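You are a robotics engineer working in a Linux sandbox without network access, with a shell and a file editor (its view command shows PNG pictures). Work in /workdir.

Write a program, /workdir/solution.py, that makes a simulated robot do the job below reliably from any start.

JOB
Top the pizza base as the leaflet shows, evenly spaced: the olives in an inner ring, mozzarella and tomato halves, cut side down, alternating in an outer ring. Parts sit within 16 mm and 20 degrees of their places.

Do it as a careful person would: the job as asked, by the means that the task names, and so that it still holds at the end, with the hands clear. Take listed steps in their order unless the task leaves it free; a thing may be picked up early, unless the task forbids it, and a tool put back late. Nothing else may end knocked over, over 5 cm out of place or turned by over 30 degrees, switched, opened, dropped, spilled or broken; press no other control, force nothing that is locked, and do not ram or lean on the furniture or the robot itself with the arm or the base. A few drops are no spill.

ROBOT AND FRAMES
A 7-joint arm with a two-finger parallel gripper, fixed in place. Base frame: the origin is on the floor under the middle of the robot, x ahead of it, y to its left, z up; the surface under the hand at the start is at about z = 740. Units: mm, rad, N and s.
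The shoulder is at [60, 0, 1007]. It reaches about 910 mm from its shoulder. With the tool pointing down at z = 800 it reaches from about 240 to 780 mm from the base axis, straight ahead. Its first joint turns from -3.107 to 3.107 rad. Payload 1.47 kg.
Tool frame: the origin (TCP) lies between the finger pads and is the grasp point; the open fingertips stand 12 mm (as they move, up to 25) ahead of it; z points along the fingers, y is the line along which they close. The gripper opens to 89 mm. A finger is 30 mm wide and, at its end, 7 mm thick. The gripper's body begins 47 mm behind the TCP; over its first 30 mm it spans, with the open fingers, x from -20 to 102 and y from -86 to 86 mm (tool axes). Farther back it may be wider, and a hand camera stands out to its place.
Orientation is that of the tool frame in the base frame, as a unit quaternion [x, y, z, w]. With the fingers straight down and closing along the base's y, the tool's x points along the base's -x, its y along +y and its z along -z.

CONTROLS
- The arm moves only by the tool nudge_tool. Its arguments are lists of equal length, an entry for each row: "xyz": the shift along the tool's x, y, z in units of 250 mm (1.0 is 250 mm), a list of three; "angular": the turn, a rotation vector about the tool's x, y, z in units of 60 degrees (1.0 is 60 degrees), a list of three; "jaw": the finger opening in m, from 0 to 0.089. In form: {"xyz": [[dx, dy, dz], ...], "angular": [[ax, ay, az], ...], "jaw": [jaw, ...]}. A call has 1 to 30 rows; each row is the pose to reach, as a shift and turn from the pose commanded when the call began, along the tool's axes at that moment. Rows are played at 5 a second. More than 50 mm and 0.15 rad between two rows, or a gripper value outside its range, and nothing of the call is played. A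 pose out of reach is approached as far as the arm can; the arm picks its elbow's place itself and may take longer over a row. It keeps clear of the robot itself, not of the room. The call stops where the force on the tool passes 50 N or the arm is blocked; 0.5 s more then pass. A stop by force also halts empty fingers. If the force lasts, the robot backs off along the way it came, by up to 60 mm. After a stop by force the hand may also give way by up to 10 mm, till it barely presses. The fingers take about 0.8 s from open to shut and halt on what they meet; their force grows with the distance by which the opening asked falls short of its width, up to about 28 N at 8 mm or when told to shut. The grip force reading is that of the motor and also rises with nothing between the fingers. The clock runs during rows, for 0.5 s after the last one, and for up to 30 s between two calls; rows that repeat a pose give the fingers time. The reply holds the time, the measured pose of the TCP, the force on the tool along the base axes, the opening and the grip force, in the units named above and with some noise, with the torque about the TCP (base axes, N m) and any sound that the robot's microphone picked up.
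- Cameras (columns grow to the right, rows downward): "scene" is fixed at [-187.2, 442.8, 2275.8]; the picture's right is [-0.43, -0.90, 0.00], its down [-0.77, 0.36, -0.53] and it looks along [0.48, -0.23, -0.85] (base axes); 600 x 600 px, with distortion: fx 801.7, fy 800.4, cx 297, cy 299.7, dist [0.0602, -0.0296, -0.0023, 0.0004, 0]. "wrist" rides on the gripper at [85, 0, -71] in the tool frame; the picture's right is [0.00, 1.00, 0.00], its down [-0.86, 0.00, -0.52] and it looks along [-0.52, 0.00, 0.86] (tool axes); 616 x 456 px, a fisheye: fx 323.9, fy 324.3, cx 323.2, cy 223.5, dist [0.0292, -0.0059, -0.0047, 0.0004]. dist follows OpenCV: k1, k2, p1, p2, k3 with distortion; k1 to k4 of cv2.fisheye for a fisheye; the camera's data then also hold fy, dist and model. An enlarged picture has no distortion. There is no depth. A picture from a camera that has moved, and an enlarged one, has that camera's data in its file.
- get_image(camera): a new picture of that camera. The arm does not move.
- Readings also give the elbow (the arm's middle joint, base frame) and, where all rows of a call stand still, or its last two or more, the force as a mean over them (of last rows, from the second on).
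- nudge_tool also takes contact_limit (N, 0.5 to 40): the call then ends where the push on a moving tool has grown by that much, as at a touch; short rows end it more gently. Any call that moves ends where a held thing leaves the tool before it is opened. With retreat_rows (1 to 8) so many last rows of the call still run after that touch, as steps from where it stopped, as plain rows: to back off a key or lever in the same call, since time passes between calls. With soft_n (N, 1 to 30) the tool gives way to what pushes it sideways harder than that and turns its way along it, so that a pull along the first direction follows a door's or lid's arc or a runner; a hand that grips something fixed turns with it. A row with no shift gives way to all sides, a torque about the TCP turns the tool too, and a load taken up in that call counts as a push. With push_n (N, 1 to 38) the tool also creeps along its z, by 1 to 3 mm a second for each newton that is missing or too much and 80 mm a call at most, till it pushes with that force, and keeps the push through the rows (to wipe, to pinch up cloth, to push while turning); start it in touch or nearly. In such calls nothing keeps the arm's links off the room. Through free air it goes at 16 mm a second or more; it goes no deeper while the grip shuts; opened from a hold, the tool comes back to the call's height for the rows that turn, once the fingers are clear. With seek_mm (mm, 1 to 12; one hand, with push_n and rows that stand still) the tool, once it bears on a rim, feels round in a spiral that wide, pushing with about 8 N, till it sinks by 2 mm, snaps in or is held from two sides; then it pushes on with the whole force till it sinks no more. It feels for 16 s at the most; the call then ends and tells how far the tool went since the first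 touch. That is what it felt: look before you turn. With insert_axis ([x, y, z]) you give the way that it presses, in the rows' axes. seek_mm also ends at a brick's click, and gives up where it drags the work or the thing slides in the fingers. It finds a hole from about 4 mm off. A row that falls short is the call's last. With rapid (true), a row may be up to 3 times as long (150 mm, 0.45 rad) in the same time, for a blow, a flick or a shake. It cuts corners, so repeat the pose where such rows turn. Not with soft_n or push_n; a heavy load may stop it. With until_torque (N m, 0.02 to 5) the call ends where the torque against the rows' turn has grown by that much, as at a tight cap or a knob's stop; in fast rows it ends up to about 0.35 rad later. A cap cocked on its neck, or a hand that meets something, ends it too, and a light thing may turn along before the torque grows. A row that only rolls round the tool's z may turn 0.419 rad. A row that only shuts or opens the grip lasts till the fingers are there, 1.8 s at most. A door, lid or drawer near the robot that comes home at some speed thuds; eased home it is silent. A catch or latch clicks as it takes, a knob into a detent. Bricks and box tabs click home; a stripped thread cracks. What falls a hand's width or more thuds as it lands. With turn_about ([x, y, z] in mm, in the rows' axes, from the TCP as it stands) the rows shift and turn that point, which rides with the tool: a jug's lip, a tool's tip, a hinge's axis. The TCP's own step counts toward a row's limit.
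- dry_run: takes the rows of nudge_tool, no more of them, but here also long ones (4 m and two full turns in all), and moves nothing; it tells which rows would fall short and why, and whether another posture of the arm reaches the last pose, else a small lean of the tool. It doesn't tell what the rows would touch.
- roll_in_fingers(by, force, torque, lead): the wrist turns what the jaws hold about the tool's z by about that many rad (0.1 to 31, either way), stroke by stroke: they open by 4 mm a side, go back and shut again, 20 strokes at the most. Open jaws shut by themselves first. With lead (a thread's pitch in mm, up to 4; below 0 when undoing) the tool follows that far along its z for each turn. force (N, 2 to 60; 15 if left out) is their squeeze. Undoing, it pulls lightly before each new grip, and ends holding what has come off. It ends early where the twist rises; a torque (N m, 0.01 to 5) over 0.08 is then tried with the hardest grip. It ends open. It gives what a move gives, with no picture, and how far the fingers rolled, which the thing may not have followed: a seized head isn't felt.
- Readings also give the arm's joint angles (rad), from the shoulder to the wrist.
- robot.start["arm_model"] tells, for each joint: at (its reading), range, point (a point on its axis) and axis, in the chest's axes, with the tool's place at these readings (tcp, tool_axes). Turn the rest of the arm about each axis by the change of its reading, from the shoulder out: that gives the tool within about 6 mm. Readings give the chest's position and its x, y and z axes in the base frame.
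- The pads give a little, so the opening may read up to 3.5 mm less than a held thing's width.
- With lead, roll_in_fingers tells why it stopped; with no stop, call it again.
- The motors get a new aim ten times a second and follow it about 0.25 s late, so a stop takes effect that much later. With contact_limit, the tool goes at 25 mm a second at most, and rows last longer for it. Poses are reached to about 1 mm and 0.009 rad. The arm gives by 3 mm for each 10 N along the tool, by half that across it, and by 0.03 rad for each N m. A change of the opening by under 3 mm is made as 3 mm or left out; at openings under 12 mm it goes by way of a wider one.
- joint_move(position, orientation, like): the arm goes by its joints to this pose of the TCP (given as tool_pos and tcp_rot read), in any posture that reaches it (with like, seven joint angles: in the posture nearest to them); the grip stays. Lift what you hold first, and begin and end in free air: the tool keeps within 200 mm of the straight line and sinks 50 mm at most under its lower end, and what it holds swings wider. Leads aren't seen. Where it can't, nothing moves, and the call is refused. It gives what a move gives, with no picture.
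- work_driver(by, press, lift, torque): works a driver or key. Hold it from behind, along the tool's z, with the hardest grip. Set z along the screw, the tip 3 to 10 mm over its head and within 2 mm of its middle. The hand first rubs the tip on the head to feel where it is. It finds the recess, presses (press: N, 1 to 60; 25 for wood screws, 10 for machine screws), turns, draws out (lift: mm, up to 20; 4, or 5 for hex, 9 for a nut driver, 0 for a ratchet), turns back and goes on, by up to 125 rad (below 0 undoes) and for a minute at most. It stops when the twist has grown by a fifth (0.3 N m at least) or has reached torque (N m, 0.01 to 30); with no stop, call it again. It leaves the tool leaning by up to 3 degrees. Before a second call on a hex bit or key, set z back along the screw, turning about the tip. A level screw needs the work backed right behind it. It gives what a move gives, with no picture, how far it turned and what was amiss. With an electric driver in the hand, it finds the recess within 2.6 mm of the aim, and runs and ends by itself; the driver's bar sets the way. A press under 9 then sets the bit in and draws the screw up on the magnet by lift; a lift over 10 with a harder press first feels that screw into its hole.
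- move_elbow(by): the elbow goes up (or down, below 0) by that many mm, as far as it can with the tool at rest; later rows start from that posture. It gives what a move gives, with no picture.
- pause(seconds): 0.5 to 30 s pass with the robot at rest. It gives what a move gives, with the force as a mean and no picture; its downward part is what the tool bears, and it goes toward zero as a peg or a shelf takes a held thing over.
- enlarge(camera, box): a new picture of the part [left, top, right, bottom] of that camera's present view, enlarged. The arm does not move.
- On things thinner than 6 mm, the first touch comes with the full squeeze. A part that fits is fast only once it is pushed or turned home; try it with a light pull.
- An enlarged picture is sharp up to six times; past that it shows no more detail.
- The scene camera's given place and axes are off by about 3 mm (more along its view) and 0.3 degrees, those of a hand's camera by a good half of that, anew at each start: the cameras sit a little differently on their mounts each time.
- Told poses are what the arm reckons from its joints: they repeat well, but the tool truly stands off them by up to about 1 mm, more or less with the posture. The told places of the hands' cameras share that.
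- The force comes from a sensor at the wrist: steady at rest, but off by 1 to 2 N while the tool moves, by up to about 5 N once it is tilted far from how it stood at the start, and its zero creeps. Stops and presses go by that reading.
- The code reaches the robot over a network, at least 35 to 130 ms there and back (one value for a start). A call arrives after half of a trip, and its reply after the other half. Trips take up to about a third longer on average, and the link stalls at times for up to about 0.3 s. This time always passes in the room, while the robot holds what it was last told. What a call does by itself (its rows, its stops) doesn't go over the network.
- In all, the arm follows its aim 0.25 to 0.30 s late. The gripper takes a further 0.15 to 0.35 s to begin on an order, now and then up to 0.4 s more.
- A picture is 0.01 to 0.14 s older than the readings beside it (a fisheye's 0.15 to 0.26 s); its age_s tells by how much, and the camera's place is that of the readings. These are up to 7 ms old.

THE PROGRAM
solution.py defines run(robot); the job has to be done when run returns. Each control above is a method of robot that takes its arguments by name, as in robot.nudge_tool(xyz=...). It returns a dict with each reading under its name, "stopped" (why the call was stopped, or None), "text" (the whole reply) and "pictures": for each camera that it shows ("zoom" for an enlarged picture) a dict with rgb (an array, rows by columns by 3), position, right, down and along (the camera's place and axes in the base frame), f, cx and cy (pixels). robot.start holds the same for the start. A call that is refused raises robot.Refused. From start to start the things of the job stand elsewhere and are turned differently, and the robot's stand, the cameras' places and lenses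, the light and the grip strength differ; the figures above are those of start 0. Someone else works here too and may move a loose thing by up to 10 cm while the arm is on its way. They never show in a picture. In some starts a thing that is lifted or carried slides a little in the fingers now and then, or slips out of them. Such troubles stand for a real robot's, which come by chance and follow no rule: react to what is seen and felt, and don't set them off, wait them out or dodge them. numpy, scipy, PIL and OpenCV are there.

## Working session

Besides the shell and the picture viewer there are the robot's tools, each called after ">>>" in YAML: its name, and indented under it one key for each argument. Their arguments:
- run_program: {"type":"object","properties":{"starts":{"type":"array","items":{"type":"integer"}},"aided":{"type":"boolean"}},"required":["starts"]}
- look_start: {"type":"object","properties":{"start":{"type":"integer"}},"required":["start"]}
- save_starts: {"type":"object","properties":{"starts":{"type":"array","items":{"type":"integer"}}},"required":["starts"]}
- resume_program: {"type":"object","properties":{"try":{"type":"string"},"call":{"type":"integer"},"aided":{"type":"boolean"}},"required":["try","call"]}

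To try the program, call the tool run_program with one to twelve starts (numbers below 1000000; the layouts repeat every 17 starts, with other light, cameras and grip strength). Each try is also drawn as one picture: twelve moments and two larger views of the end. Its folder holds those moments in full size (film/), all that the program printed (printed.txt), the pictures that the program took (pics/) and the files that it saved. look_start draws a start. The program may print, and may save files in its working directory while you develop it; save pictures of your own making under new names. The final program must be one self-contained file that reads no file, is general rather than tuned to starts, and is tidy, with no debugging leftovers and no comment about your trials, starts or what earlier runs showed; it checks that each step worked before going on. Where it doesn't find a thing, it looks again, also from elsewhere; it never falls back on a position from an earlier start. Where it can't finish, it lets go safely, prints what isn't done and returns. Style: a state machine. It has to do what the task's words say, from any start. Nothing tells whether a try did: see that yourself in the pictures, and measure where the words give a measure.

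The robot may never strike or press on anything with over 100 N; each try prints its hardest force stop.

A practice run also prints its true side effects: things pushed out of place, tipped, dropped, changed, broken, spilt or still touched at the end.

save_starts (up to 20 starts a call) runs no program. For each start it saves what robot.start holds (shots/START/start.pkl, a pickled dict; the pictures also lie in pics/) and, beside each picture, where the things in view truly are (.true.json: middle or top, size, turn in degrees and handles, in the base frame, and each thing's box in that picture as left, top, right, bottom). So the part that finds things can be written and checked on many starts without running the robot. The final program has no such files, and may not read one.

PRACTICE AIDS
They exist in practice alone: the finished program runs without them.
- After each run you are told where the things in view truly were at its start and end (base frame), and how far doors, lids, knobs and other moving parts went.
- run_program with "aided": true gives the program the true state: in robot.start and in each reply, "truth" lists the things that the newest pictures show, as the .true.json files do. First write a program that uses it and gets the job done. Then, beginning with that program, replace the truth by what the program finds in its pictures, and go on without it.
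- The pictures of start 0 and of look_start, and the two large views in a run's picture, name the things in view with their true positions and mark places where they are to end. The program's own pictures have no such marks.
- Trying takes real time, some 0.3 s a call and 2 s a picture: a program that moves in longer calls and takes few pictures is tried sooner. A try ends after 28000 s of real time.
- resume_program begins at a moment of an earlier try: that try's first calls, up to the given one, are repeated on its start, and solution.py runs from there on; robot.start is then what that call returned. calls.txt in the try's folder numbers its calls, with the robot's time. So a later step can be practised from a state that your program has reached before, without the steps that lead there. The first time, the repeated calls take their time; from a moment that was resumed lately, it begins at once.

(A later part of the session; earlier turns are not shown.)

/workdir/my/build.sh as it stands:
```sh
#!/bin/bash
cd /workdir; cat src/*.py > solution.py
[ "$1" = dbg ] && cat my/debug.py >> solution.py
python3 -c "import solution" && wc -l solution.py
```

View /workdir/my/m0.png

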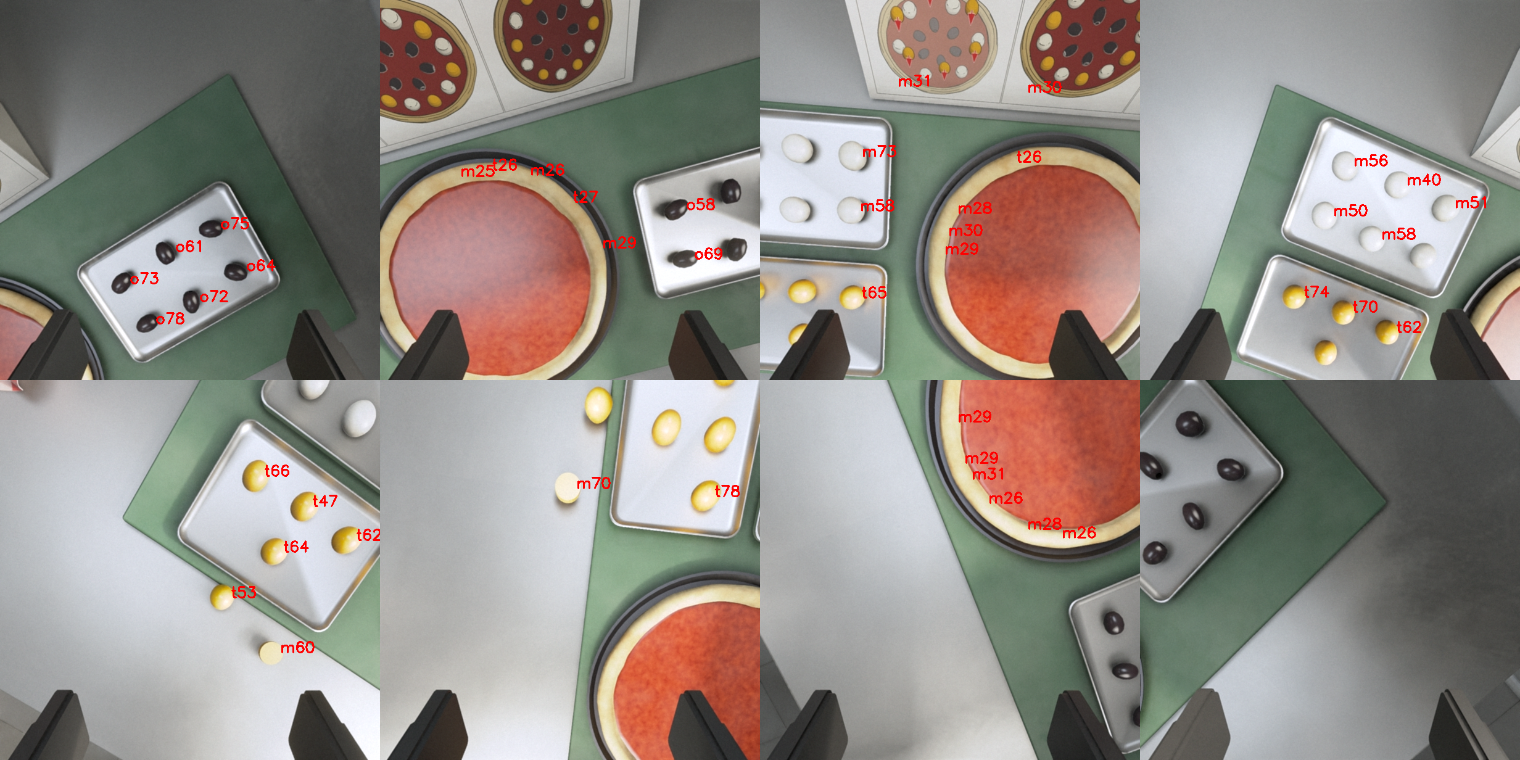

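```bash
cd /workdir; my/build.sh dbg
```

```text
1299 solution.py
```

>>> run_program:
  starts: [121,128,103,106]
  aided: true

```text
start 121: the program ran to its end; ended at 1061 s after 659 calls; force stops 0; side effects: none; picture: runs/021_start121/film.png
truly, at the start (base frame, mm): pizza base middle [605.0, -70.0, 764.0], turned -90.0 degrees; black olive middle [577.0, -289.0, 767.0], turned -90.0 degrees; black olive middle [573.0, -348.0, 767.0], turned -23.0 degrees; black olive middle [577.0, -409.0, 767.0], turned 44.0 degrees; black olive middle [633.0, -291.0, 767.0], turned 111.0 degrees; black olive middle [637.0, -352.0, 767.0], turned 178.0 degrees; black olive middle [634.0, -409.0, 767.0], turned -115.0 degrees; mozzarella ball middle [655.0, 270.0, 769.0], turned -90.0 degrees; mozzarella ball middle [651.0, 212.0, 769.0], turned -23.0 degrees; mozzarella ball middle [655.0, 151.0, 769.0], turned 44.0 degrees; mozzarella ball middle [711.0, 269.0, 769.0], turned 111.0 degrees; mozzarella ball middle [715.0, 208.0, 769.0], turned 178.0 degrees; mozzarella ball middle [711.0, 151.0, 769.0], turned -115.0 degrees; cherry tomato half middle [504.0, 209.0, 768.0], turned 101.0 degrees; cherry tomato half middle [431.0, 229.0, 756.0], turned 24.0 degrees; cherry tomato half middle [411.0, 145.0, 750.0], turned -132.0 degrees
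truly, at the end (base frame, mm): pizza base middle [605.0, -70.0, 764.0], turned -90.0 degrees; black olive middle [607.0, -28.0, 774.0], turned 90.0 degrees; black olive middle [607.0, -111.0, 774.0], turned -90.0 degrees; black olive middle [641.0, -50.0, 774.0], turned 30.0 degrees; black olive middle [571.0, -49.0, 774.0], turned 150.0 degrees; black olive middle [570.0, -91.0, 774.0], turned -149.0 degrees; black olive middle [643.0, -91.0, 774.0], turned -30.0 degrees; mozzarella ball middle [519.0, -70.0, 776.0], turned -177.0 degrees; mozzarella ball middle [650.0, -145.0, 776.0], turned -59.0 degrees; mozzarella ball middle [694.0, -69.0, 776.0], turned 9.0 degrees; mozzarella ball middle [561.0, -146.0, 776.0], turned 60.0 degrees; mozzarella ball middle [562.0, 8.0, 776.0], turned 122.0 degrees; mozzarella ball middle [650.0, 5.0, 776.0], turned -117.0 degrees; cherry tomato half middle [606.0, -157.0, 775.0], turned 71.0 degrees; cherry tomato half middle [530.0, -113.0, 775.0], turned 76.0 degrees; cherry tomato half middle [683.0, -26.0, 775.0], turned -65.0 degrees
the force on the tool changed by as much as was asked; the commanded pose now lies on the ro
      #622 t=989.7 rows 3 lim None z=770.8 F=[-0.8, -0.3, 0.0] jaw 23.0 gap 26.0 sq 5.3 
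    errs [-0.3] sq 5.5 q [-0.264, 0.129, 0.031, 2.564, 0.778, 0.93, 0.525]
[carry] #623 t=991 real=1041 
    errs [-0.3] sq 5.7 q [1.143, -0.956, -1.829, 2.52, -0.002, 1.011, -2.049]
[put_down] #625 t=998 real=1048 
      #626 t=1002.5 rows 20 lim 3.0 z=773.9 F=[-0.6, -0.4, 0.3] jaw 23.0 gap 26.0 sq 5.4 
      #627 t=1005.9 rows 20 lim 1.5 z=764.7 F=[-0.8, -0.7, 0.4] jaw 23.0 gap 26.0 sq 5.3 stopped in row 14: the force on the tool changed by as much as was asked; the commanded pose now lies on the r
      #628 t=1007.3 rows 3 lim None z=764.7 F=[-0.7, -0.3, 0.2] jaw 31.2 gap 31.2 sq 0.1 
[inspect] #629 t=1009 real=1059 tomato half [367.  12. 750.]
    fit tomato half [369.3  -4.6 749.7] sc 0.86 lean 0 yaw 3 foot 739.7 err [ 0.3  0.4 -0.3] tilt 0 yaw -49.0
[pick] #636 t=1016 real=1069 
    plan 6.5 grip 2.8 psi -44 tilt 0 w 26.2 m 5 slack 1.8 held [ 0.   0.  17.6] stretch 233 -> [683. -26. 765.] psi -60 tilt 0 z 792.6
      #639 t=1026.3 rows 22 lim 3.0 z=779.4 F=[-0.9, -0.4, 0.1] jaw 36.2 gap 36.0 sq 0.1 
      #640 t=1027.5 rows 3 lim 3.0 z=772.0 F=[-0.7, -0.6, 0.1] jaw 36.2 gap 36.0 sq 0.1 
      #641 t=1030.3 rows 22 lim 1.5 z=765.1 F=[-0.8, -0.1, 0.1] jaw 36.2 gap 36.0 sq 0.1 stopped in row 11: the force on the tool changed by as much as was asked; the commanded pose now lies on the r
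      #643 t=1033.5 rows 3 lim None z=766.9 F=[-0.8, -0.6, 0.1] jaw 23.0 gap 25.6 sq 5.3 
    errs [0.3] sq 5.4 q [-0.086, -0.106, 0.077, 2.824, 0.012, 0.421, 0.74]
[carry] #644 t=1035 real=1081 
    errs [0.3] sq 6.0 q [-0.061, 0.651, 0.028, 1.518, -0.023, 0.967, 1.018]
[put_down] #646 t=1038 real=1086 
      #647 t=1041.2 rows 11 lim 3.0 z=801.3 F=[-0.8, -0.3, 0.3] jaw 23.0 gap 25.6 sq 5.3 
      #648 t=1044.8 rows 20 lim 1.5 z=791.9 F=[-0.7, -0.4, 0.3] jaw 23.0 gap 25.6 sq 6.1 stopped in row 15: the force on the tool changed by as much as was asked; the commanded pose now lies on the r
      #649 t=1046.2 rows 3 lim None z=791.9 F=[-0.8, 0.0, -0.1] jaw 31.2 gap 31.2 sq 0.1 
[inspect] #650 t=1048 real=1094 tomato half [683. -26. 775.]
    fit tomato half [684.7 -26.8 775.4] sc 0.78 lean 0 yaw 0 foot 765.4 err [ 1.7 -0.8  0.4] tilt 0 yaw -65.0
[review] #656 t=1055 real=1102 
    pizza (array([607.5, -70.1, 765. ]), -91) placed 18 loose []
[finish] #658 t=1057 real=1106 
The pizza is topped.

start 128: the program ran to its end; ended at 879 s after 543 calls; force stops 0; side effects: none; picture: runs/021_start128/film.png
truly, at the start (base frame, mm): pizza base middle [605.0, -70.0, 764.0], turned -90.0 degrees; black olive middle [577.0, -289.0, 767.0], turned -90.0 degrees; black olive middle [573.0, -348.0, 767.0], turned -23.0 degrees; black olive middle [577.0, -409.0, 767.0], turned 44.0 degrees; black olive middle [633.0, -291.0, 767.0], turned 111.0 degrees; black olive middle [637.0, -352.0, 767.0], turned 178.0 degrees; black olive middle [634.0, -409.0, 767.0], turned -115.0 degrees; mozzarella ball middle [655.0, 270.0, 769.0], turned -90.0 degrees; mozzarella ball middle [651.0, 212.0, 769.0], turned -23.0 degrees; mozzarella ball middle [655.0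, 151.0, 769.0], turned 44.0 degrees; mozzarella ball middle [711.0, 269.0, 769.0], turned 111.0 degrees; mozzarella ball middle [715.0, 208.0, 769.0], turned 178.0 degrees; mozzarella ball middle [711.0, 151.0, 769.0], turned -115.0 degrees; cherry tomato half middle [493.0, 204.0, 768.0], turned -71.0 degrees; cherry tomato half middle [420.0, 264.0, 752.0], turned 80.0 degrees; cherry tomato half middle [430.0, 169.0, 756.0], turned 96.0 degrees
truly, at the end (base frame, mm): pizza base middle [605.0, -70.0, 764.0], turned -90.0 degrees; black olive middle [608.0, -28.0, 774.0], turned 90.0 degrees; black olive middle [608.0, -110.0, 774.0], turned -90.0 degrees; black olive middle [642.0, -50.0, 774.0], turned 30.0 degrees; black olive middle [570.0, -49.0, 774.0], turned 150.0 degrees; black olive middle [570.0, -92.0, 774.0], turned -151.0 degrees; black olive middle [644.0, -92.0, 774.0], turned -30.0 degrees; mozzarella ball middle [518.0, -70.0, 776.0], turned 180.0 degrees; mozzarella ball middle [651.0, -144.0, 776.0], turned -62.0 degrees; mozzarella ball middle [563.0, 8.0, 776.0], turned -55.0 degrees; mozzarella ball middle [563.0, -146.0, 776.0], turned 58.0 degrees; mozzarella ball middle [694.0, -70.0, 776.0], turned 180.0 degrees; mozzarella ball middle [651.0, 6.0, 776.0], turned -118.0 degrees; cherry tomato half middle [532.0, -112.0, 775.0], turned -120.0 degrees; cherry tomato half middle [684.0, -114.0, 775.0], turned 53.0 degrees; cherry tomato half middle [684.0, -27.0, 775.0], turned 163.0 degrees
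 stopped in row 11: the force on the tool changed by as much as was asked; the commanded pose now lies on the r
      #507 t=809.2 rows 3 lim None z=770.5 F=[0.3, -0.3, -0.6] jaw 23.0 gap 25.6 sq 8.7 
    errs [-2.] sq 9.1 q [-0.628, 0.682, 1.281, 2.386, -1.293, 0.78, -1.597]
[carry] #508 t=811 real=842 
    errs [-2.] sq 8.2 q [-2.059, 1.223, 1.339, 2.505, -0.293, 1.051, -1.801]
[put_down] #509 t=815 real=846 
      #510 t=819.4 rows 20 lim 3.0 z=773.6 F=[0.2, -0.4, -0.5] jaw 23.0 gap 25.6 sq 8.7 
      #511 t=822.6 rows 20 lim 1.5 z=764.7 F=[0.2, -0.4, 0.0] jaw 23.0 gap 25.6 sq 9.4 stopped in row 14: the force on the tool changed by as much as was asked; the commanded pose now lies on the r
      #512 t=824.2 rows 3 lim None z=764.7 F=[0.1, -0.5, -0.4] jaw 31.2 gap 30.8 sq 0.1 
[inspect] #513 t=826 real=855 tomato half [367.  10. 750.]
    fit tomato half [367.7   3.4 751. ] sc 0.93 lean 0 yaw 0 foot 741.0 err [-0.3  1.4  1. ] tilt 0 yaw 37.0
[pick] #520 t=832 real=864 
    plan 6.8 grip 2.8 psi 45 tilt 0 w 26.2 m 5 slack 1.8 held [ 0.   0.  17.6] stretch 232 -> [ 684. -114.  765.] psi 60 tilt 0 z 792.6
      #523 t=841.6 rows 22 lim 3.0 z=778.1 F=[0.2, -0.1, -0.5] jaw 36.2 gap 36.5 sq 0.0 
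      #524 t=842.9 rows 3 lim 3.0 z=771.4 F=[0.0, -0.1, -0.7] jaw 36.2 gap 36.5 sq 0.0 
      #525 t=845.5 rows 22 lim 1.5 z=764.6 F=[0.3, -0.2, -0.4] jaw 36.2 gap 36.5 sq 0.0 stopped in row 11: the force on the tool changed by as much as was asked; the commanded pose now lies on the r
      #527 t=848.1 rows 3 lim None z=766.7 F=[0.1, -0.2, -0.8] jaw 23.0 gap 25.6 sq 7.0 
    errs [-1.5] sq 7.4 q [-1.772, 0.824, 1.616, 2.724, -1.182, 0.918, 0.054]
[carry] #528 t=850 real=875 
    errs [-1.5] sq 7.6 q [-0.902, 1.114, 1.201, 1.372, -1.033, 1.342, -0.724]
[put_down] #530 t=853 real=879 
      #531 t=856.0 rows 11 lim 3.0 z=801.3 F=[0.3, 0.0, -0.8] jaw 23.0 gap 25.6 sq 7.8 
      #532 t=859.6 rows 20 lim 1.5 z=791.8 F=[0.5, -0.2, -0.5] jaw 23.0 gap 25.6 sq 7.1 stopped in row 15: the force on the tool changed by as much as was asked; the commanded pose now lies on the r
      #533 t=861.2 rows 3 lim None z=791.8 F=[0.4, -0.1, -0.6] jaw 31.2 gap 31.2 sq 0.0 
[inspect] #534 t=863 real=890 tomato half [ 684. -114.  775.]
    fit tomato half [ 686.4 -114.3  777. ] sc 0.85 lean 0 yaw 2 foot 767.0 err [ 2.4 -0.3  2. ] tilt 0 yaw 53.0
[review] #540 t=870 real=900 
    pizza (array([608.3, -70.2, 765. ]), -90) placed 18 loose []
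[finish] #542 t=873 real=904 
The pizza is topped.

start 103: the program ran to its end; ended at 872 s after 545 calls; force stops 0; side effects: none; picture: runs/021_start103/film.png
truly, at the start (base frame, mm): pizza base middle [605.0, -20.0, 764.0], turned -90.0 degrees; black olive middle [577.0, -239.0, 767.0], turned -90.0 degrees; black olive middle [573.0, -298.0, 767.0], turned -23.0 degrees; black olive middle [577.0, -359.0, 767.0], turned 44.0 degrees; black olive middle [633.0, -241.0, 767.0], turned 111.0 degrees; black olive middle [637.0, -302.0, 767.0], turned 178.0 degrees; black olive middle [634.0, -359.0, 767.0], turned -115.0 degrees; mozzarella ball middle [655.0, 320.0, 769.0], turned -90.0 degrees; mozzarella ball middle [651.0, 262.0, 769.0], turned -23.0 degrees; mozzarella ball middle [655.0, 201.0, 769.0], turned 44.0 degrees; mozzarella ball middle [711.0, 319.0, 769.0], turned 111.0 degrees; mozzarella ball middle [715.0, 258.0, 769.0], turned 178.0 degrees; mozzarella ball middle [711.0, 201.0, 769.0], turned -115.0 degrees; cherry tomato half middle [411.0, 262.0, 751.0], turned -87.0 degrees; cherry tomato half middle [493.0, 298.0, 768.0], turned -11.0 degrees; cherry tomato half middle [499.0, 201.0, 768.0], turned 44.0 degrees
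truly, at the end (base frame, mm): pizza base middle [605.0, -20.0, 764.0], turned -90.0 degrees; black olive middle [607.0, -62.0, 774.0], turned -90.0 degrees; black olive middle [607.0, 20.0, 774.0], turned 90.0 degrees; black olive middle [644.0, -1.0, 774.0], turned 31.0 degrees; black olive middle [570.0, 0.0, 774.0], turned 150.0 degrees; black olive middle [572.0, -43.0, 774.0], turned -150.0 degrees; black olive middle [642.0, -43.0, 774.0], turned -30.0 degrees; mozzarella ball middle [519.0, -22.0, 776.0], turned -174.0 degrees; mozzarella ball middle [650.0, -96.0, 776.0], turned -59.0 degrees; mozzarella ball middle [564.0, -98.0, 776.0], turned 68.0 degrees; mozzarella ball middle [562.0, 54.0, 776.0], turned 117.0 degrees; mozzarella ball middle [695.0, -22.0, 776.0], turned -178.0 degrees; mozzarella ball middle [651.0, 55.0, 776.0], turned -110.0 degrees; cherry tomato half middle [682.0, -66.0, 775.0], turned -164.0 degrees; cherry tomato half middle [683.0, 25.0, 775.0], turned -59.0 degrees; cherry tomato half middle [530.0, 23.0, 775.0], turned 28.0 degrees
pped in row 9: the force on the tool changed by as much as was asked; the commanded pose now lies on the ro
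      #509 t=805.7 rows 3 lim None z=770.6 F=[0.0, -0.2, 0.2] jaw 23.0 gap 25.6 sq 7.0 
    errs [0.4] sq 6.7 q [-0.436, 0.393, 1.161, 2.566, -1.899, 0.716, -0.857]
[carry] #510 t=807 real=852 
    errs [0.4] sq 6.8 q [-0.656, 0.222, 0.049, 2.463, 0.836, 1.375, -2.756]
[put_down] #511 t=812 real=856 
      #512 t=816.5 rows 20 lim 3.0 z=774.0 F=[0.0, -0.4, 0.1] jaw 23.0 gap 25.6 sq 6.6 
      #513 t=819.8 rows 20 lim 1.5 z=764.8 F=[-0.1, 0.4, 1.0] jaw 23.0 gap 25.6 sq 6.8 stopped in row 13: the force on the tool changed by as much as was asked; the commanded pose now lies on the r
      #514 t=821.4 rows 3 lim None z=764.7 F=[-0.2, 0.0, 0.3] jaw 31.2 gap 30.8 sq 0.0 
[inspect] #515 t=823 real=867 tomato half [367.  16. 750.]
    fit tomato half [367.5   6.7 748.5] sc 0.92 lean 0 yaw 0 foot 738.5 err [ 0.5  1.7 -1.5] tilt 0 yaw -179.0
[pick] #522 t=830 real=876 
    plan 6.7 grip 2.8 psi 45 tilt 0 w 26.2 m 5 slack 1.8 held [ 0.   0.  17.6] stretch 232 -> [683. -65. 765.] psi 60 tilt 0 z 792.6
      #525 t=838.6 rows 22 lim 3.0 z=778.3 F=[-0.3, 0.4, 0.8] jaw 36.2 gap 36.4 sq 0.0 
      #526 t=839.8 rows 3 lim 3.0 z=771.0 F=[-0.1, 0.1, 0.2] jaw 36.2 gap 36.4 sq 0.0 
      #527 t=842.5 rows 22 lim 1.5 z=764.9 F=[-0.5, 0.2, 0.7] jaw 36.2 gap 36.4 sq 0.0 stopped in row 11: the force on the tool changed by as much as was asked; the commanded pose now lies on the r
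      #529 t=845.4 rows 3 lim None z=767.1 F=[-0.5, 0.3, 0.0] jaw 23.0 gap 25.6 sq 7.9 
    errs [1.3] sq 7.7 q [-0.794, -0.168, 0.881, 2.82, 0.311, 0.445, -0.984]
[carry] #530 t=847 real=889 
    errs [1.3] sq 7.5 q [-0.565, 0.773, 0.632, 1.475, -0.499, 1.056, -0.866]
[put_down] #532 t=850 real=894 
      #533 t=852.9 rows 10 lim 3.0 z=802.1 F=[-0.7, 0.4, 0.2] jaw 23.0 gap 25.6 sq 7.7 
      #534 t=856.5 rows 21 lim 1.5 z=792.0 F=[-0.3, 0.2, 0.5] jaw 23.0 gap 25.6 sq 7.2 stopped in row 15: the force on the tool changed by as much as was asked; the commanded pose now lies on the r
      #535 t=858.1 rows 3 lim None z=792.0 F=[-0.6, 0.1, 0.2] jaw 31.2 gap 30.8 sq 0.1 
[inspect] #536 t=860 real=905 tomato half [683. -65. 775.]
    fit tomato half [683.5 -67.1 775.3] sc 0.83 lean 0 yaw 2 foot 765.3 err [ 1.5 -1.1  0.3] tilt 0 yaw -164.0
[review] #542 t=866 real=914 
    pizza (array([606.2, -20.8, 765. ]), -90) placed 18 loose [('t', 670, -126, 31)]
[finish] #544 t=869 real=919 
The pizza is topped.

start 106: the program ran to its end; ended at 921 s after 565 calls; force stops 0; side effects: none; picture: runs/021_start106/film.png
truly, at the start (base frame, mm): pizza base middle [605.0, -70.0, 764.0], turned -90.0 degrees; black olive middle [577.0, -289.0, 767.0], turned -90.0 degrees; black olive middle [573.0, -348.0, 767.0], turned -23.0 degrees; black olive middle [577.0, -409.0, 767.0], turned 44.0 degrees; black olive middle [633.0, -291.0, 767.0], turned 111.0 degrees; black olive middle [637.0, -352.0, 767.0], turned 178.0 degrees; black olive middle [634.0, -409.0, 767.0], turned -115.0 degrees; mozzarella ball middle [655.0, 270.0, 769.0], turned -90.0 degrees; mozzarella ball middle [651.0, 212.0, 769.0], turned -23.0 degrees; mozzarella ball middle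 [655.0, 151.0, 769.0], turned 44.0 degrees; mozzarella ball middle [711.0, 269.0, 769.0], turned 111.0 degrees; mozzarella ball middle [715.0, 208.0, 769.0], turned 178.0 degrees; mozzarella ball middle [711.0, 151.0, 769.0], turned -115.0 degrees; cherry tomato half middle [431.0, 262.0, 756.0], turned -166.0 degrees; cherry tomato half middle [475.0, 196.0, 768.0], turned -90.0 degrees; cherry tomato half middle [430.0, 121.0, 756.0], turned -49.0 degrees
truly, at the end (base frame, mm): pizza base middle [605.0, -70.0, 764.0], turned -90.0 degrees; black olive middle [606.0, -113.0, 774.0], turned -90.0 degrees; black olive middle [606.0, -31.0, 774.0], turned 90.0 degrees; black olive middle [642.0, -50.0, 774.0], turned 30.0 degrees; black olive middle [569.0, -50.0, 774.0], turned 150.0 degrees; black olive middle [569.0, -94.0, 774.0], turned -150.0 degrees; black olive middle [641.0, -92.0, 774.0], turned -30.0 degrees; mozzarella ball middle [562.0, -148.0, 776.0], turned -123.0 degrees; mozzarella ball middle [561.0, 6.0, 776.0], turned -62.0 degrees; mozzarella ball middle [651.0, -147.0, 776.0], turned -51.0 degrees; mozzarella ball middle [650.0, 5.0, 776.0], turned 59.0 degrees; mozzarella ball middle [517.0, -72.0, 776.0], turned -176.0 degrees; mozzarella ball middle [694.0, -71.0, 776.0], turned -179.0 degrees; cherry tomato half middle [530.0, -115.0, 775.0], turned -89.0 degrees; cherry tomato half middle [682.0, -115.0, 775.0], turned -120.0 degrees; cherry tomato half middle [684.0, -29.0, 775.0], turned -22.0 degrees
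y] #507 t=817 real=841 
carry: the arm fell short of its goal
[recover] #508 t=820 real=844 
      #509 t=822.1 rows 12 lim None z=831.4 F=[-0.2, 0.2, -0.8] jaw 23.0 gap 22.8 sq 0.1 stopped in row 7: the held thing left the tool; the commanded pose is now the measured one
recover: stopped in row 7: the held thing left the tool; the commanded pose is now the measured one
[recover] #509 t=822 real=846 
      #510 t=823.5 rows 3 lim None z=831.3 F=[0.0, 0.0, -0.7] jaw 31.2 gap 30.8 sq 0.1 
[locate] #513 t=830 real=852 
    board [608. -74. 754.] 0.0 156 438 gains [1.04 1.   0.99]
[survey] #517 t=834 real=855 
    pizza (array([608., -72., 765.]), 0) placed 17 loose [('t', 407, 71, 81)]
[review] #533 t=863 real=892 
    pizza (array([606.5, -72.4, 765. ]), -90) placed 17 loose [('t', 407, 71, 81)]
[inspect] #535 t=866 real=897 tomato half [407.  72. 768.]
    fit tomato half [404.9  77.5 749.9] sc 0.88 lean 0 yaw -2 foot 739.9 err [ 0.9  1.5 -0.1] tilt 0 yaw 1.0
[pick] #542 t=876 real=909 
    plan 6.5 grip 2.9 psi -38 tilt 0 w 26.2 m 5 slack 1.8 held [ 0.   0.  17.6] stretch 278 -> [683. -28. 765.] psi -60 tilt 0 z 792.6
      #545 t=887.2 rows 22 lim 3.0 z=778.7 F=[-0.1, -0.2, -0.5] jaw 36.2 gap 36.0 sq 0.1 
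      #546 t=888.4 rows 3 lim 3.0 z=770.6 F=[0.0, 0.0, -0.6] jaw 36.2 gap 36.0 sq 0.0 
      #547 t=891.0 rows 22 lim 1.5 z=764.7 F=[0.2, 0.2, 0.0] jaw 36.2 gap 36.0 sq 0.0 stopped in row 10: the force on the tool changed by as much as was asked; the commanded pose now lies on the r
      #549 t=893.7 rows 3 lim None z=766.9 F=[0.1, 0.1, -0.3] jaw 23.0 gap 25.2 sq 5.2 
    errs [-0.3] sq 5.4 q [-0.22, 0.028, 0.436, 2.669, -0.016, 0.45, 0.901]
[carry] #550 t=895 real=923 
    errs [-0.3] sq 5.5 q [-0.206, 0.67, 0.213, 1.503, -0.166, 0.988, 1.1]
[put_down] #552 t=898 real=928 
      #553 t=901.4 rows 11 lim 3.0 z=802.0 F=[0.3, -0.2, -0.7] jaw 23.0 gap 25.2 sq 5.4 
      #554 t=905.0 rows 21 lim 1.5 z=791.6 F=[-0.2, 0.2, 0.4] jaw 23.0 gap 25.2 sq 5.0 stopped in row 15: the force on the tool changed by as much as was asked; the commanded pose now lies on the r
      #555 t=906.7 rows 3 lim None z=791.6 F=[0.1, -0.1, -0.1] jaw 31.2 gap 30.8 sq 0.1 
[inspect] #556 t=908 real=939 tomato half [683. -28. 775.]
    fit tomato half [685.1 -31.1 775.6] sc 0.74 lean 0 yaw -4 foot 765.6 err [ 1.1 -2.1  0.6] tilt 0 yaw -22.0
[review] #562 t=915 real=948 
    pizza (array([606. , -72.4, 765. ]), -90) placed 18 loose []
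[finish] #564 t=918 real=952 
The pizza is topped.
```

```bash
cd /workdir; ls runs/021_start106 | head -20; ls runs/021_start106/film; for s in 121 128 103 106; do echo == $s; grep -vE "^\s+#|^\[|^    (errs|plan|fit|pizza|board)" runs/021_start$s/printed.txt | cut -c1-200; grep -E "fit.*(None|lean [1-9])" runs/021_start$s/printed.txt; grep -c "^\[pick" runs/021_start$s/printed.txt; grep -oE "sq [0-9.]+" runs/021_start$s/printed.txt | sort -k2 -n | tail -2; done
```

```text
calls.txt
film
film.png
fit_451.pkl
fit_498.pkl
pics
printed.txt
solution.py
00_0s.png
01_44s.png
02_81s.png
03_118s.png
04_170s.png
05_240s.png
06_298s.png
07_414s.png
08_571s.png
09_706s.png
10_824s.png
11_921s.png
== 121
      dry would fall short: row 2, 3, 4, 5 (row 2: the arm would meet the robot's body; short by 31.0 mm and 0.471 rad; another posture of the arm reaches the last pose)
      dry would fall short: row 1, 2, 3, 4, 5, 6 (row 1: the arm would meet the robot's body; short by 4.0 mm and 0.07 rad; another posture of the arm reaches the last pose)
tomato half: it is no longer where it was
carry: stopped in row 13: the held thing left the tool; the commanded pose is now the measured one
      dry would fall short: row 5, 6, 7 (row 5: joint 2, 7 at its end (1 is at the shoulder); short by 4.0 mm and 0.908 rad; another posture of the arm reaches the last pose)
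The pizza is topped.
    fit tomato half [411.5 145.6 750.5] sc 0.91 lean 180 yaw 0 foot 740.5 err [0.5 0.6 0.5] tilt 180 yaw -132.0
    fit tomato half [431.5 229.7 755. ] sc 0.73 lean 40 yaw -12 foot 738.8 err [ 1.5  0.7 -1. ] tilt 37 yaw 24.0
    fit tomato half [431.5 229.6 755.4] sc 0.73 lean 37 yaw -11 foot 739.4 err [ 1.5  0.6 -0.6] tilt 37 yaw 24.0
    fit tomato half [409.9 146.1 748.3] sc 0.93 lean 180 yaw 0 foot 738.3 err [-1.1  1.1 -1.7] tilt 180 yaw -132.0
    fit tomato half [410.4 145.7 748.2] sc 0.93 lean 180 yaw 0 foot 738.2 err [-0.6  0.7 -1.8] tilt 180 yaw -132.0
    fit tomato half [375.9  42.9 749.9] sc 0.91 lean 136 yaw -2 foot 739.0 err [ 0.9  0.9 -1.1] tilt 135 yaw -118.0
22
sq 6.9
sq 7.3
== 128
The pizza is topped.
    fit tomato half [429.7 169.7 757.7] sc 0.81 lean 37 yaw -0 foot 741.6 err [-0.3  0.7  1.7] tilt 38 yaw 96.0
    fit tomato half [421.1 265.  753.5] sc 0.90 lean 110 yaw 180 foot 741.5 err [1.1 1.  1.5] tilt 110 yaw 80.0
20
sq 9.6
sq 9.8
== 103
The pizza is topped.
    fit tomato half [412.8 262.6 748.7] sc 0.97 lean 137 yaw -163 foot 737.8 err [ 1.8  0.6 -2.3] tilt 135 yaw -87.0
19
sq 8.0
sq 8.1
== 106
carry: the arm fell short of its goal
recover: stopped in row 7: the held thing left the tool; the commanded pose is now the measured one
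The pizza is topped.
    fit tomato half [432.6 261.1 756.5] sc 0.71 lean 42 yaw -5 foot 740.0 err [ 1.6 -0.9  0.5] tilt 42 yaw -165.0
    fit tomato half [430.9 123.3 756. ] sc 0.72 lean 36 yaw -0 foot 740.0 err [-0.1  1.3 -0. ] tilt 36 yaw -49.0
20
sq 8.0
sq 8.0
```

View /workdir/runs/021_start121/film.png

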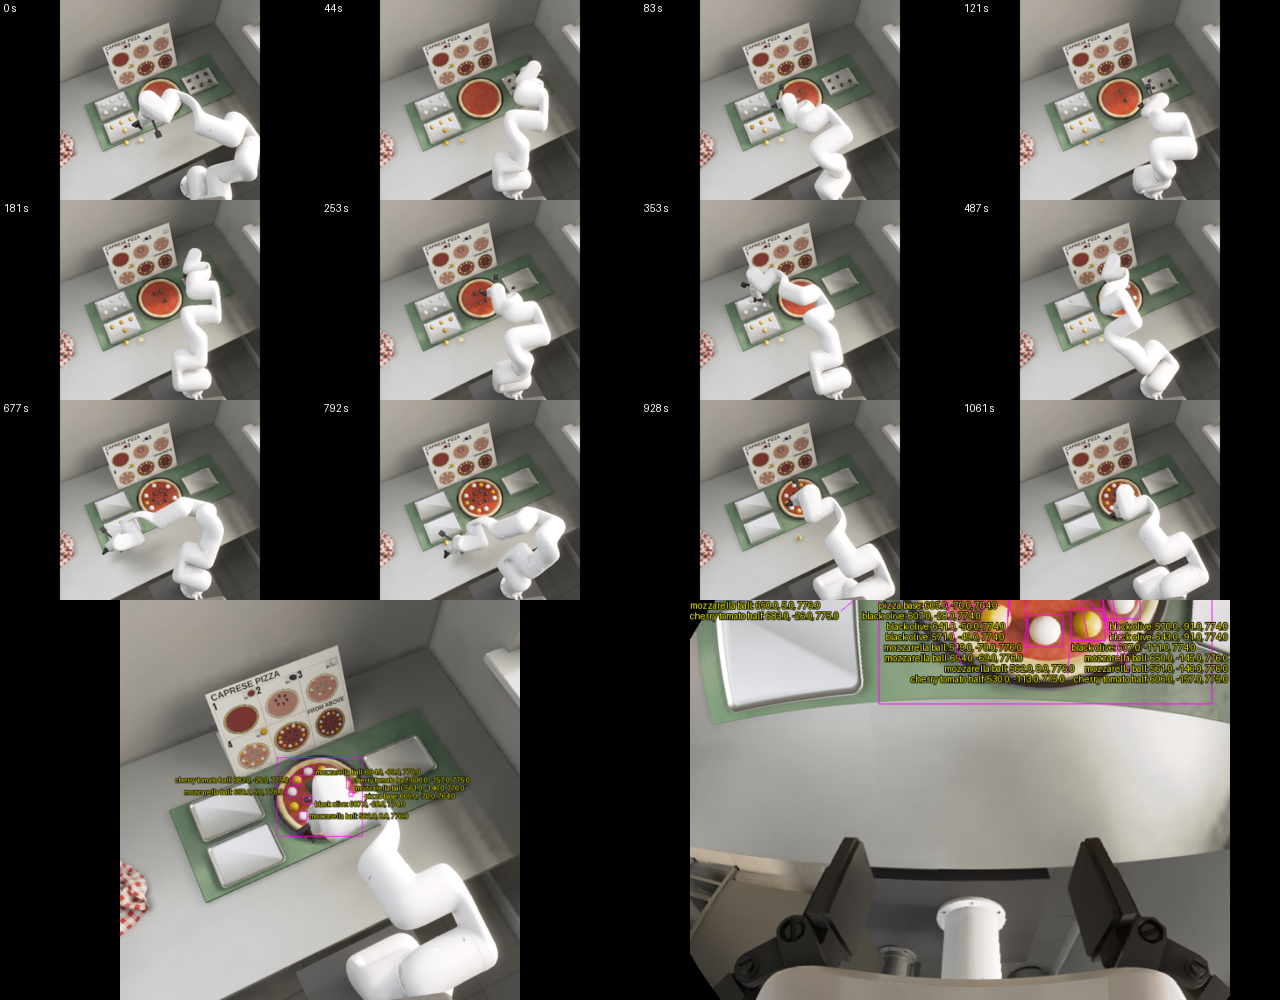

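```bash
cd /workdir; grep -n -B8 -A12 -E "no longer|carry: stopped" runs/021_start121/printed.txt | cut -c1-190; echo; grep -n -B14 -A2 "fell short of its goal" runs/021_start106/printed.txt | cut -c1-190
```

```text
315-      #545 t=862.5 rows 21 lim 1.5 z=791.2 F=[-0.4, -0.6, 0.2] jaw 23.0 gap 26.0 sq 5.2 stopped in row 16: the force on the tool changed by as much as was asked; the commanded pose now l
316-      #546 t=864.1 rows 3 lim None z=791.2 F=[-0.4, -0.4, 0.1] jaw 31.2 gap 31.2 sq 0.0 
317-[inspect] #547 t=866 real=910 tomato half [ 530. -113.  775.]
318-    fit tomato half [ 531.7 -113.4  773.9] sc 0.78 lean 0 yaw 0 foot 763.9 err [ 1.7 -0.4 -1.1] tilt 0 yaw 76.0
319-[inspect] #553 t=872 real=919 mozzarella ball [408. 151. 768.]
320-    fit tomato half [409.9 146.1 748.3] sc 0.93 lean 180 yaw 0 foot 738.3 err [-1.1  1.1 -1.7] tilt 180 yaw -132.0
321-[pick] #560 t=881 real=932 
322-    plan 44.7 grip 1.8 psi 0 tilt -13 w 26.2 m 5 slack 2.4 held [-3.2  0.  22.2] stretch 365 -> [367.  12. 740.] psi 90 tilt 33 z 771.5
323:tomato half: it is no longer where it was
324-      #563 t=888.3 rows 3 lim None z=831.8 F=[-0.5, -0.4, -0.2] jaw 36.2 gap 36.4 sq 0.1 
325-    errs [-0.3] sq 0.1 q [-1.054, 1.112, 1.6, 2.241, -0.972, 1.408, 1.096]
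326-[inspect] #564 t=889 real=937 tomato half [410. 146. 748.]
327-    fit tomato half [410.4 145.7 748.2] sc 0.93 lean 180 yaw 0 foot 738.2 err [-0.6  0.7 -1.8] tilt 180 yaw -132.0
328-[pick] #571 t=897 real=948 
329-    plan 44.9 grip 1.8 psi 30 tilt 13 w 26.2 m 5 slack 2.4 held [ 3.2 -0.  22.2] stretch 243 -> [367.  12. 740.] psi 90 tilt -33 z 771.4
330-      #574 t=907.3 rows 22 lim 3.0 z=777.3 F=[-0.4, -0.3, 0.0] jaw 36.2 gap 36.4 sq 0.0 
331-      #575 t=908.3 rows 2 lim 3.0 z=773.0 F=[-0.2, -0.2, 0.2] jaw 36.2 gap 36.4 sq 0.0 
332-      #576 t=910.8 rows 22 lim 1.5 z=767.1 F=[-0.5, -0.6, 0.1] jaw 36.2 gap 36.4 sq 0.0 stopped in row 9: the force on the tool changed by as much as was asked; the commanded pose now li
333-      #578 t=913.9 rows 3 lim None z=770.1 F=[-0.3, -0.4, 0.0] jaw 23.0 gap 26.0 sq 5.3 
334-    errs [-0.3] sq 5.2 q [-1.325, 1.269, 1.546, 2.648, -1.618, 1.138, 0.833]
335-[carry] #579 t=915 real=961 
336-      #580 t=918.4 rows 13 lim None z=832.4 F=[-0.2, -0.1, -0.1] jaw 23.0 gap 22.4 sq 0.1 stopped in row 13: the held thing left the tool; the commanded pose is now the measured one
337:carry: stopped in row 13: the held thing left the tool; the commanded pose is now the measured one
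338-[recover] #580 t=918 real=964 
339-      #581 t=920.0 rows 3 lim None z=832.5 F=[-0.2, -0.2, -0.2] jaw 31.2 gap 31.6 sq 0.0 
340-      #582 t=921.0 rows 2 lim None z=832.5 F=[-0.5, -0.2, -0.3] jaw 31.2 gap 31.6 sq 0.2 
341-[locate] #584 t=926 real=968 
342-    board [610. -68. 754.] -0.0 158 436 gains [1.05 1.   1.01]
343-[survey] #588 t=929 real=973 
344-    pizza (array([608., -68., 765.]), 0) placed 17 loose [('t', 377, 44, 68)]
345-[review] #604 t=958 real=1009 
346-    pizza (array([607. , -70.1, 765. ]), -90) placed 17 loose [('t', 377, 44, 68)]
347-[inspect] #606 t=962 real=1014 tomato half [377.  45. 768.]
348-    fit tomato half [375.9  42.9 749.9] sc 0.91 lean 136 yaw -2 foot 739.0 err [ 0.9  0.9 -1.1] tilt 135 yaw -118.0
349-      dry would fall short: row 5, 6, 7 (row 5: joint 2, 7 at its end (1 is at the shoulder); short by 4.0 mm and 0.908 rad; another posture of the arm reaches the last pose)

295-      #484 t=780.6 rows 21 lim 1.5 z=791.5 F=[-0.1, 0.2, -0.1] jaw 23.0 gap 25.6 sq 6.0 stopped in row 16: the force on the tool changed by as much as was asked; the commanded pose now l
296-      #485 t=782.3 rows 3 lim None z=791.6 F=[-0.1, 0.0, -0.1] jaw 31.2 gap 30.8 sq 0.1 
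297-[inspect] #486 t=784 real=811 tomato half [ 530. -116.  775.]
298-    fit tomato half [ 530.6 -117.4  775.2] sc 0.76 lean 0 yaw 0 foot 765.2 err [ 0.6 -2.4  0.2] tilt 0 yaw -89.0
299-[inspect] #492 t=790 real=819 tomato half [434. 127. 768.]
300-    fit tomato half [430.9 123.3 756. ] sc 0.72 lean 36 yaw -0 foot 740.0 err [-0.1  1.3 -0. ] tilt 36 yaw -49.0
301-[pick] #499 t=799 real=828 
302-    plan 13.1 grip 12.7 psi -4 tilt 39 w 26.2 m 5 slack 2.2 held [-3.8  0.  18.2] stretch 198 -> [367.   6. 740.] psi 90 tilt 2 z 768.5
303-      #502 t=809.0 rows 22 lim 3.0 z=778.5 F=[-0.2, -0.1, -0.7] jaw 36.2 gap 36.0 sq 0.0 
304-      #503 t=809.9 rows 1 lim 3.0 z=775.7 F=[-0.1, -0.3, -0.7] jaw 36.2 gap 36.0 sq 0.1 
305-      #504 t=812.8 rows 22 lim 1.5 z=768.6 F=[-0.3, 0.1, -0.6] jaw 36.2 gap 36.0 sq 0.0 stopped in row 11: the force on the tool changed by as much as was asked; the commanded pose now l
306-      #506 t=815.4 rows 3 lim None z=771.4 F=[-0.1, -0.2, -0.5] jaw 23.0 gap 25.2 sq 5.1 
307-    errs [-0.7] sq 4.6 q [2.822, -0.686, -2.094, 2.784, 0.983, -1.143, -0.461]
308-[carry] #507 t=817 real=841 
309:carry: the arm fell short of its goal
310-[recover] #508 t=820 real=844 
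311-      #509 t=822.1 rows 12 lim None z=831.4 F=[-0.2, 0.2, -0.8] jaw 23.0 gap 22.8 sq 0.1 stopped in row 7: the held thing left the tool; the commanded pose is now the measured one
```

```bash
cd /workdir; for f in runs/0*/printed.txt; do n=$(grep -cE "left the tool|slipped" $f); p=$(grep -c "^\[pick" $f); [ $p -gt 0 ] && echo $f picks $p slips $n; done; grep -B9 -E "^carry: .*(left the tool|slipped)|^put_down: .*slipped" runs/01*/printed.txt | grep -E "fit|plan|left|slip" | cut -c1-220
```

```text
runs/010_start3/printed.txt picks 18 slips 1
runs/011_start0/printed.txt picks 37 slips 6
runs/011_start1/printed.txt picks 37 slips 8
runs/011_start2/printed.txt picks 9 slips 0
runs/011_start9/printed.txt picks 21 slips 2
runs/019_start0/printed.txt picks 20 slips 0
runs/019_start2/printed.txt picks 19 slips 0
runs/021_start103/printed.txt picks 19 slips 0
runs/021_start106/printed.txt picks 20 slips 2
runs/021_start121/printed.txt picks 22 slips 2
runs/021_start128/printed.txt picks 20 slips 0
runs/011_start0/printed.txt-      #89 t=150.6 rows 10 lim 3.0 z=803.4 F=[-0.2, -0.6, 1.6] jaw 16.5 gap 16.5 sq 0.2 stopped in row 10: the held thing left the tool; the commanded pose is now the measured one
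runs/011_start0/printed.txt:put_down: the olive slipped out
```

```bash
cd /workdir; sed -n '575,582p' runs/021_start121/calls.txt | cut -c1-300; sed -n '505,511p' runs/021_start106/calls.txt | cut -c1-300; for s in 121 128 103 106; do grep -E "errs" runs/021_start$s/printed.txt | sed -E 's/.*q \[//; s/\]//' | awk -F, '{printf "%.1f/%.1f/%.1f/%.1f ", $1,$3,$5,$6} END {print "\n"}'; done
```

```text
575 908.3 s nudge_tool
576 910.8 s nudge_tool
577 911.8 s nudge_tool
578 913.9 s nudge_tool
579 915.3 s nudge_tool
580 918.4 s nudge_tool
581 920.0 s nudge_tool
582 921.0 s nudge_tool
505 813.8 s nudge_tool
506 815.4 s nudge_tool
507 816.9 s nudge_tool
508 820.1 s nudge_tool
509 822.1 s nudge_tool
510 823.5 s nudge_tool
511 824.6 s nudge_tool
-0.4/-0.6/0.6/1.3 0.2/-0.4/0.3/0.9 -0.4/-0.2/0.2/1.1 -0.1/-0.1/0.0/0.8 -0.8/0.2/-0.2/1.0 -0.3/0.2/-0.1/0.9 -0.3/-0.2/0.1/1.0 -0.1/0.0/0.0/0.8 -0.6/0.1/-0.1/0.9 -0.1/-0.1/0.1/0.8 -0.4/-0.1/0.1/0.8 -0.5/0.5/-0.3/0.9 0.1/0.6/-0.4/1.1 -0.7/0.4/-0.0/0.6 -0.2/0.7/-0.6/1.1 -0.6/0.7/-0.5/1.0 -0.1/0.8/-0.7/1.1 -0.9/0.8/-0.2/0.7 -2.3/2.4/0.7/1.0 -2.7/2.2/0.7/1.1 -2.4/2.4/0.6/1.0 -2.7/2.3/0.7/1.2 -0.4/1.3/-1.3/1.3 -1.2/1.4/-1.2/1.2 -0.5/1.3/-1.2/1.3 -1.0/1.4/-1.1/1.3 -0.6/1.3/-1.1/1.2 -0.9/1.2/-1.0/1.3 -0.8/1.3/-1.1/1.1 -1.3/1.4/-1.0/1.1 -0.7/1.3/-1.0/1.1 -1.2/1.2/-0.9/1.2 -1.7/2.3/-2.2/0.2 -2.1/1.8/-1.0/1.1 -1.9/1.6/-1.5/1.5 -1.5/1.7/-1.4/1.5 -1.1/1.6/-1.0/1.4 -1.3/1.5/-1.6/1.1 -0.3/0.0/0.8/0.9 1.1/-1.8/-0.0/1.0 -0.1/0.1/0.0/0.4 -0.1/0.0/-0.0/1.0 

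-0.4/-0.6/0.6/1.3 0.2/-0.4/0.3/0.9 -0.4/-0.2/0.2/1.1 -0.1/-0.1/0.0/0.8 -0.8/0.2/-0.1/1.0 -0.3/0.2/-0.1/0.9 -0.4/-0.2/0.1/1.0 -0.1/-0.0/-0.0/0.8 -0.6/0.1/-0.0/0.9 -0.1/-0.1/0.1/0.8 -0.4/-0.1/0.1/0.8 -0.5/0.5/-0.3/0.9 0.1/0.5/-0.4/1.1 -0.7/0.4/0.0/0.7 0.0/0.5/-0.5/1.1 -0.5/0.5/-0.4/1.1 -0.1/0.6/-0.6/1.1 -0.5/0.7/-0.5/1.0 -0.1/0.8/-0.7/1.1 -0.8/0.7/-0.2/0.7 -2.3/2.4/0.6/1.1 -2.7/2.2/0.7/1.1 -2.4/2.4/0.6/1.0 -2.1/1.9/0.8/1.0 -1.8/2.2/0.8/1.0 -2.2/2.0/0.8/1.1 -1.9/2.1/0.8/1.0 -2.5/2.0/0.9/1.1 -1.8/2.0/0.9/1.0 -2.0/1.8/0.9/1.1 -1.6/2.0/0.9/0.9 -2.2/1.8/0.9/1.0 -1.1/1.9/2.6/0.2 -0.5/0.5/0.3/0.7 -0.8/1.0/0.4/0.4 -0.5/0.7/-0.5/1.1 -0.6/1.3/-1.3/0.8 -2.1/1.3/-0.3/1.1 -1.8/1.6/-1.2/0.9 -0.9/1.2/-1.0/1.3 

-0.3/-0.5/0.5/1.1 0.1/-0.2/0.2/0.9 -0.4/-0.1/0.1/1.0 -0.1/0.1/-0.0/0.8 -0.8/0.3/-0.2/0.9 -0.3/0.3/-0.2/0.9 -0.3/-0.1/0.1/0.9 -0.1/0.1/-0.0/0.8 -0.4/-0.1/0.0/0.8 -0.1/0.0/0.0/0.8 -0.4/-0.2/0.2/1.1 -0.2/0.3/-0.2/0.8 0.4/0.1/-0.1/0.9 0.0/0.1/0.0/0.5 0.2/0.4/-0.4/1.2 -0.3/0.4/-0.3/1.0 0.0/0.5/-0.4/1.1 -0.3/0.5/-0.4/1.0 0.1/0.6/-0.6/1.1 -0.4/0.4/-0.1/0.7 -2.2/2.4/0.6/1.1 -2.6/2.2/0.7/1.1 -2.3/2.4/0.6/1.0 -2.5/2.3/0.5/0.9 -2.1/2.5/0.5/0.9 -2.3/2.4/0.5/0.9 -2.2/2.6/0.4/0.8 -2.7/2.4/0.5/1.0 -2.1/2.4/0.5/0.8 -2.2/2.0/0.6/0.8 -1.7/2.2/0.7/0.9 -2.4/2.2/0.8/1.2 -1.8/2.2/0.6/0.8 -2.0/2.0/0.6/0.8 -0.4/1.2/-1.9/0.7 -0.7/0.0/0.8/1.4 -0.8/0.9/0.3/0.4 -0.6/0.6/-0.5/1.1 

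-0.4/-0.6/0.6/1.3 0.2/-0.4/0.3/0.9 -0.4/-0.2/0.2/1.1 -0.1/-0.1/0.0/0.8 -0.8/0.2/-0.2/1.0 -0.3/0.3/-0.2/0.9 -0.4/-0.1/0.1/1.0 -0.1/0.0/-0.0/0.8 -0.7/0.1/-0.1/0.9 -0.5/0.5/-0.3/0.9 -0.5/-0.0/0.0/0.8 -0.2/-0.0/0.0/0.8 0.2/0.4/-0.4/1.2 -0.2/0.2/-0.2/0.9 0.2/0.2/-0.2/0.8 -0.3/0.2/0.0/0.5 -0.3/0.9/-0.8/1.2 -0.7/0.8/-0.7/1.1 -0.2/1.0/-0.9/1.2 -1.2/1.1/-0.7/1.0 -2.5/2.6/0.5/0.9 -2.7/2.2/0.7/1.1 -2.2/2.3/0.8/1.1 -2.1/2.0/0.8/1.0 -1.9/2.2/0.8/1.0 -2.2/2.0/0.8/1.1 -1.8/2.0/0.9/1.0 -1.9/1.8/0.9/1.0 -1.8/2.0/0.9/1.0 -2.5/2.0/0.9/1.1 -1.6/2.0/0.8/0.8 -2.7/2.1/0.9/1.2 0.3/0.5/-1.6/0.6 0.8/-1.1/-0.8/0.9 0.2/-0.4/-0.1/0.4 0.1/-0.4/0.1/0.8 2.8/-2.1/1.0/-1.1 -0.2/0.4/-0.0/0.5 -0.2/0.2/-0.2/1.0 
```

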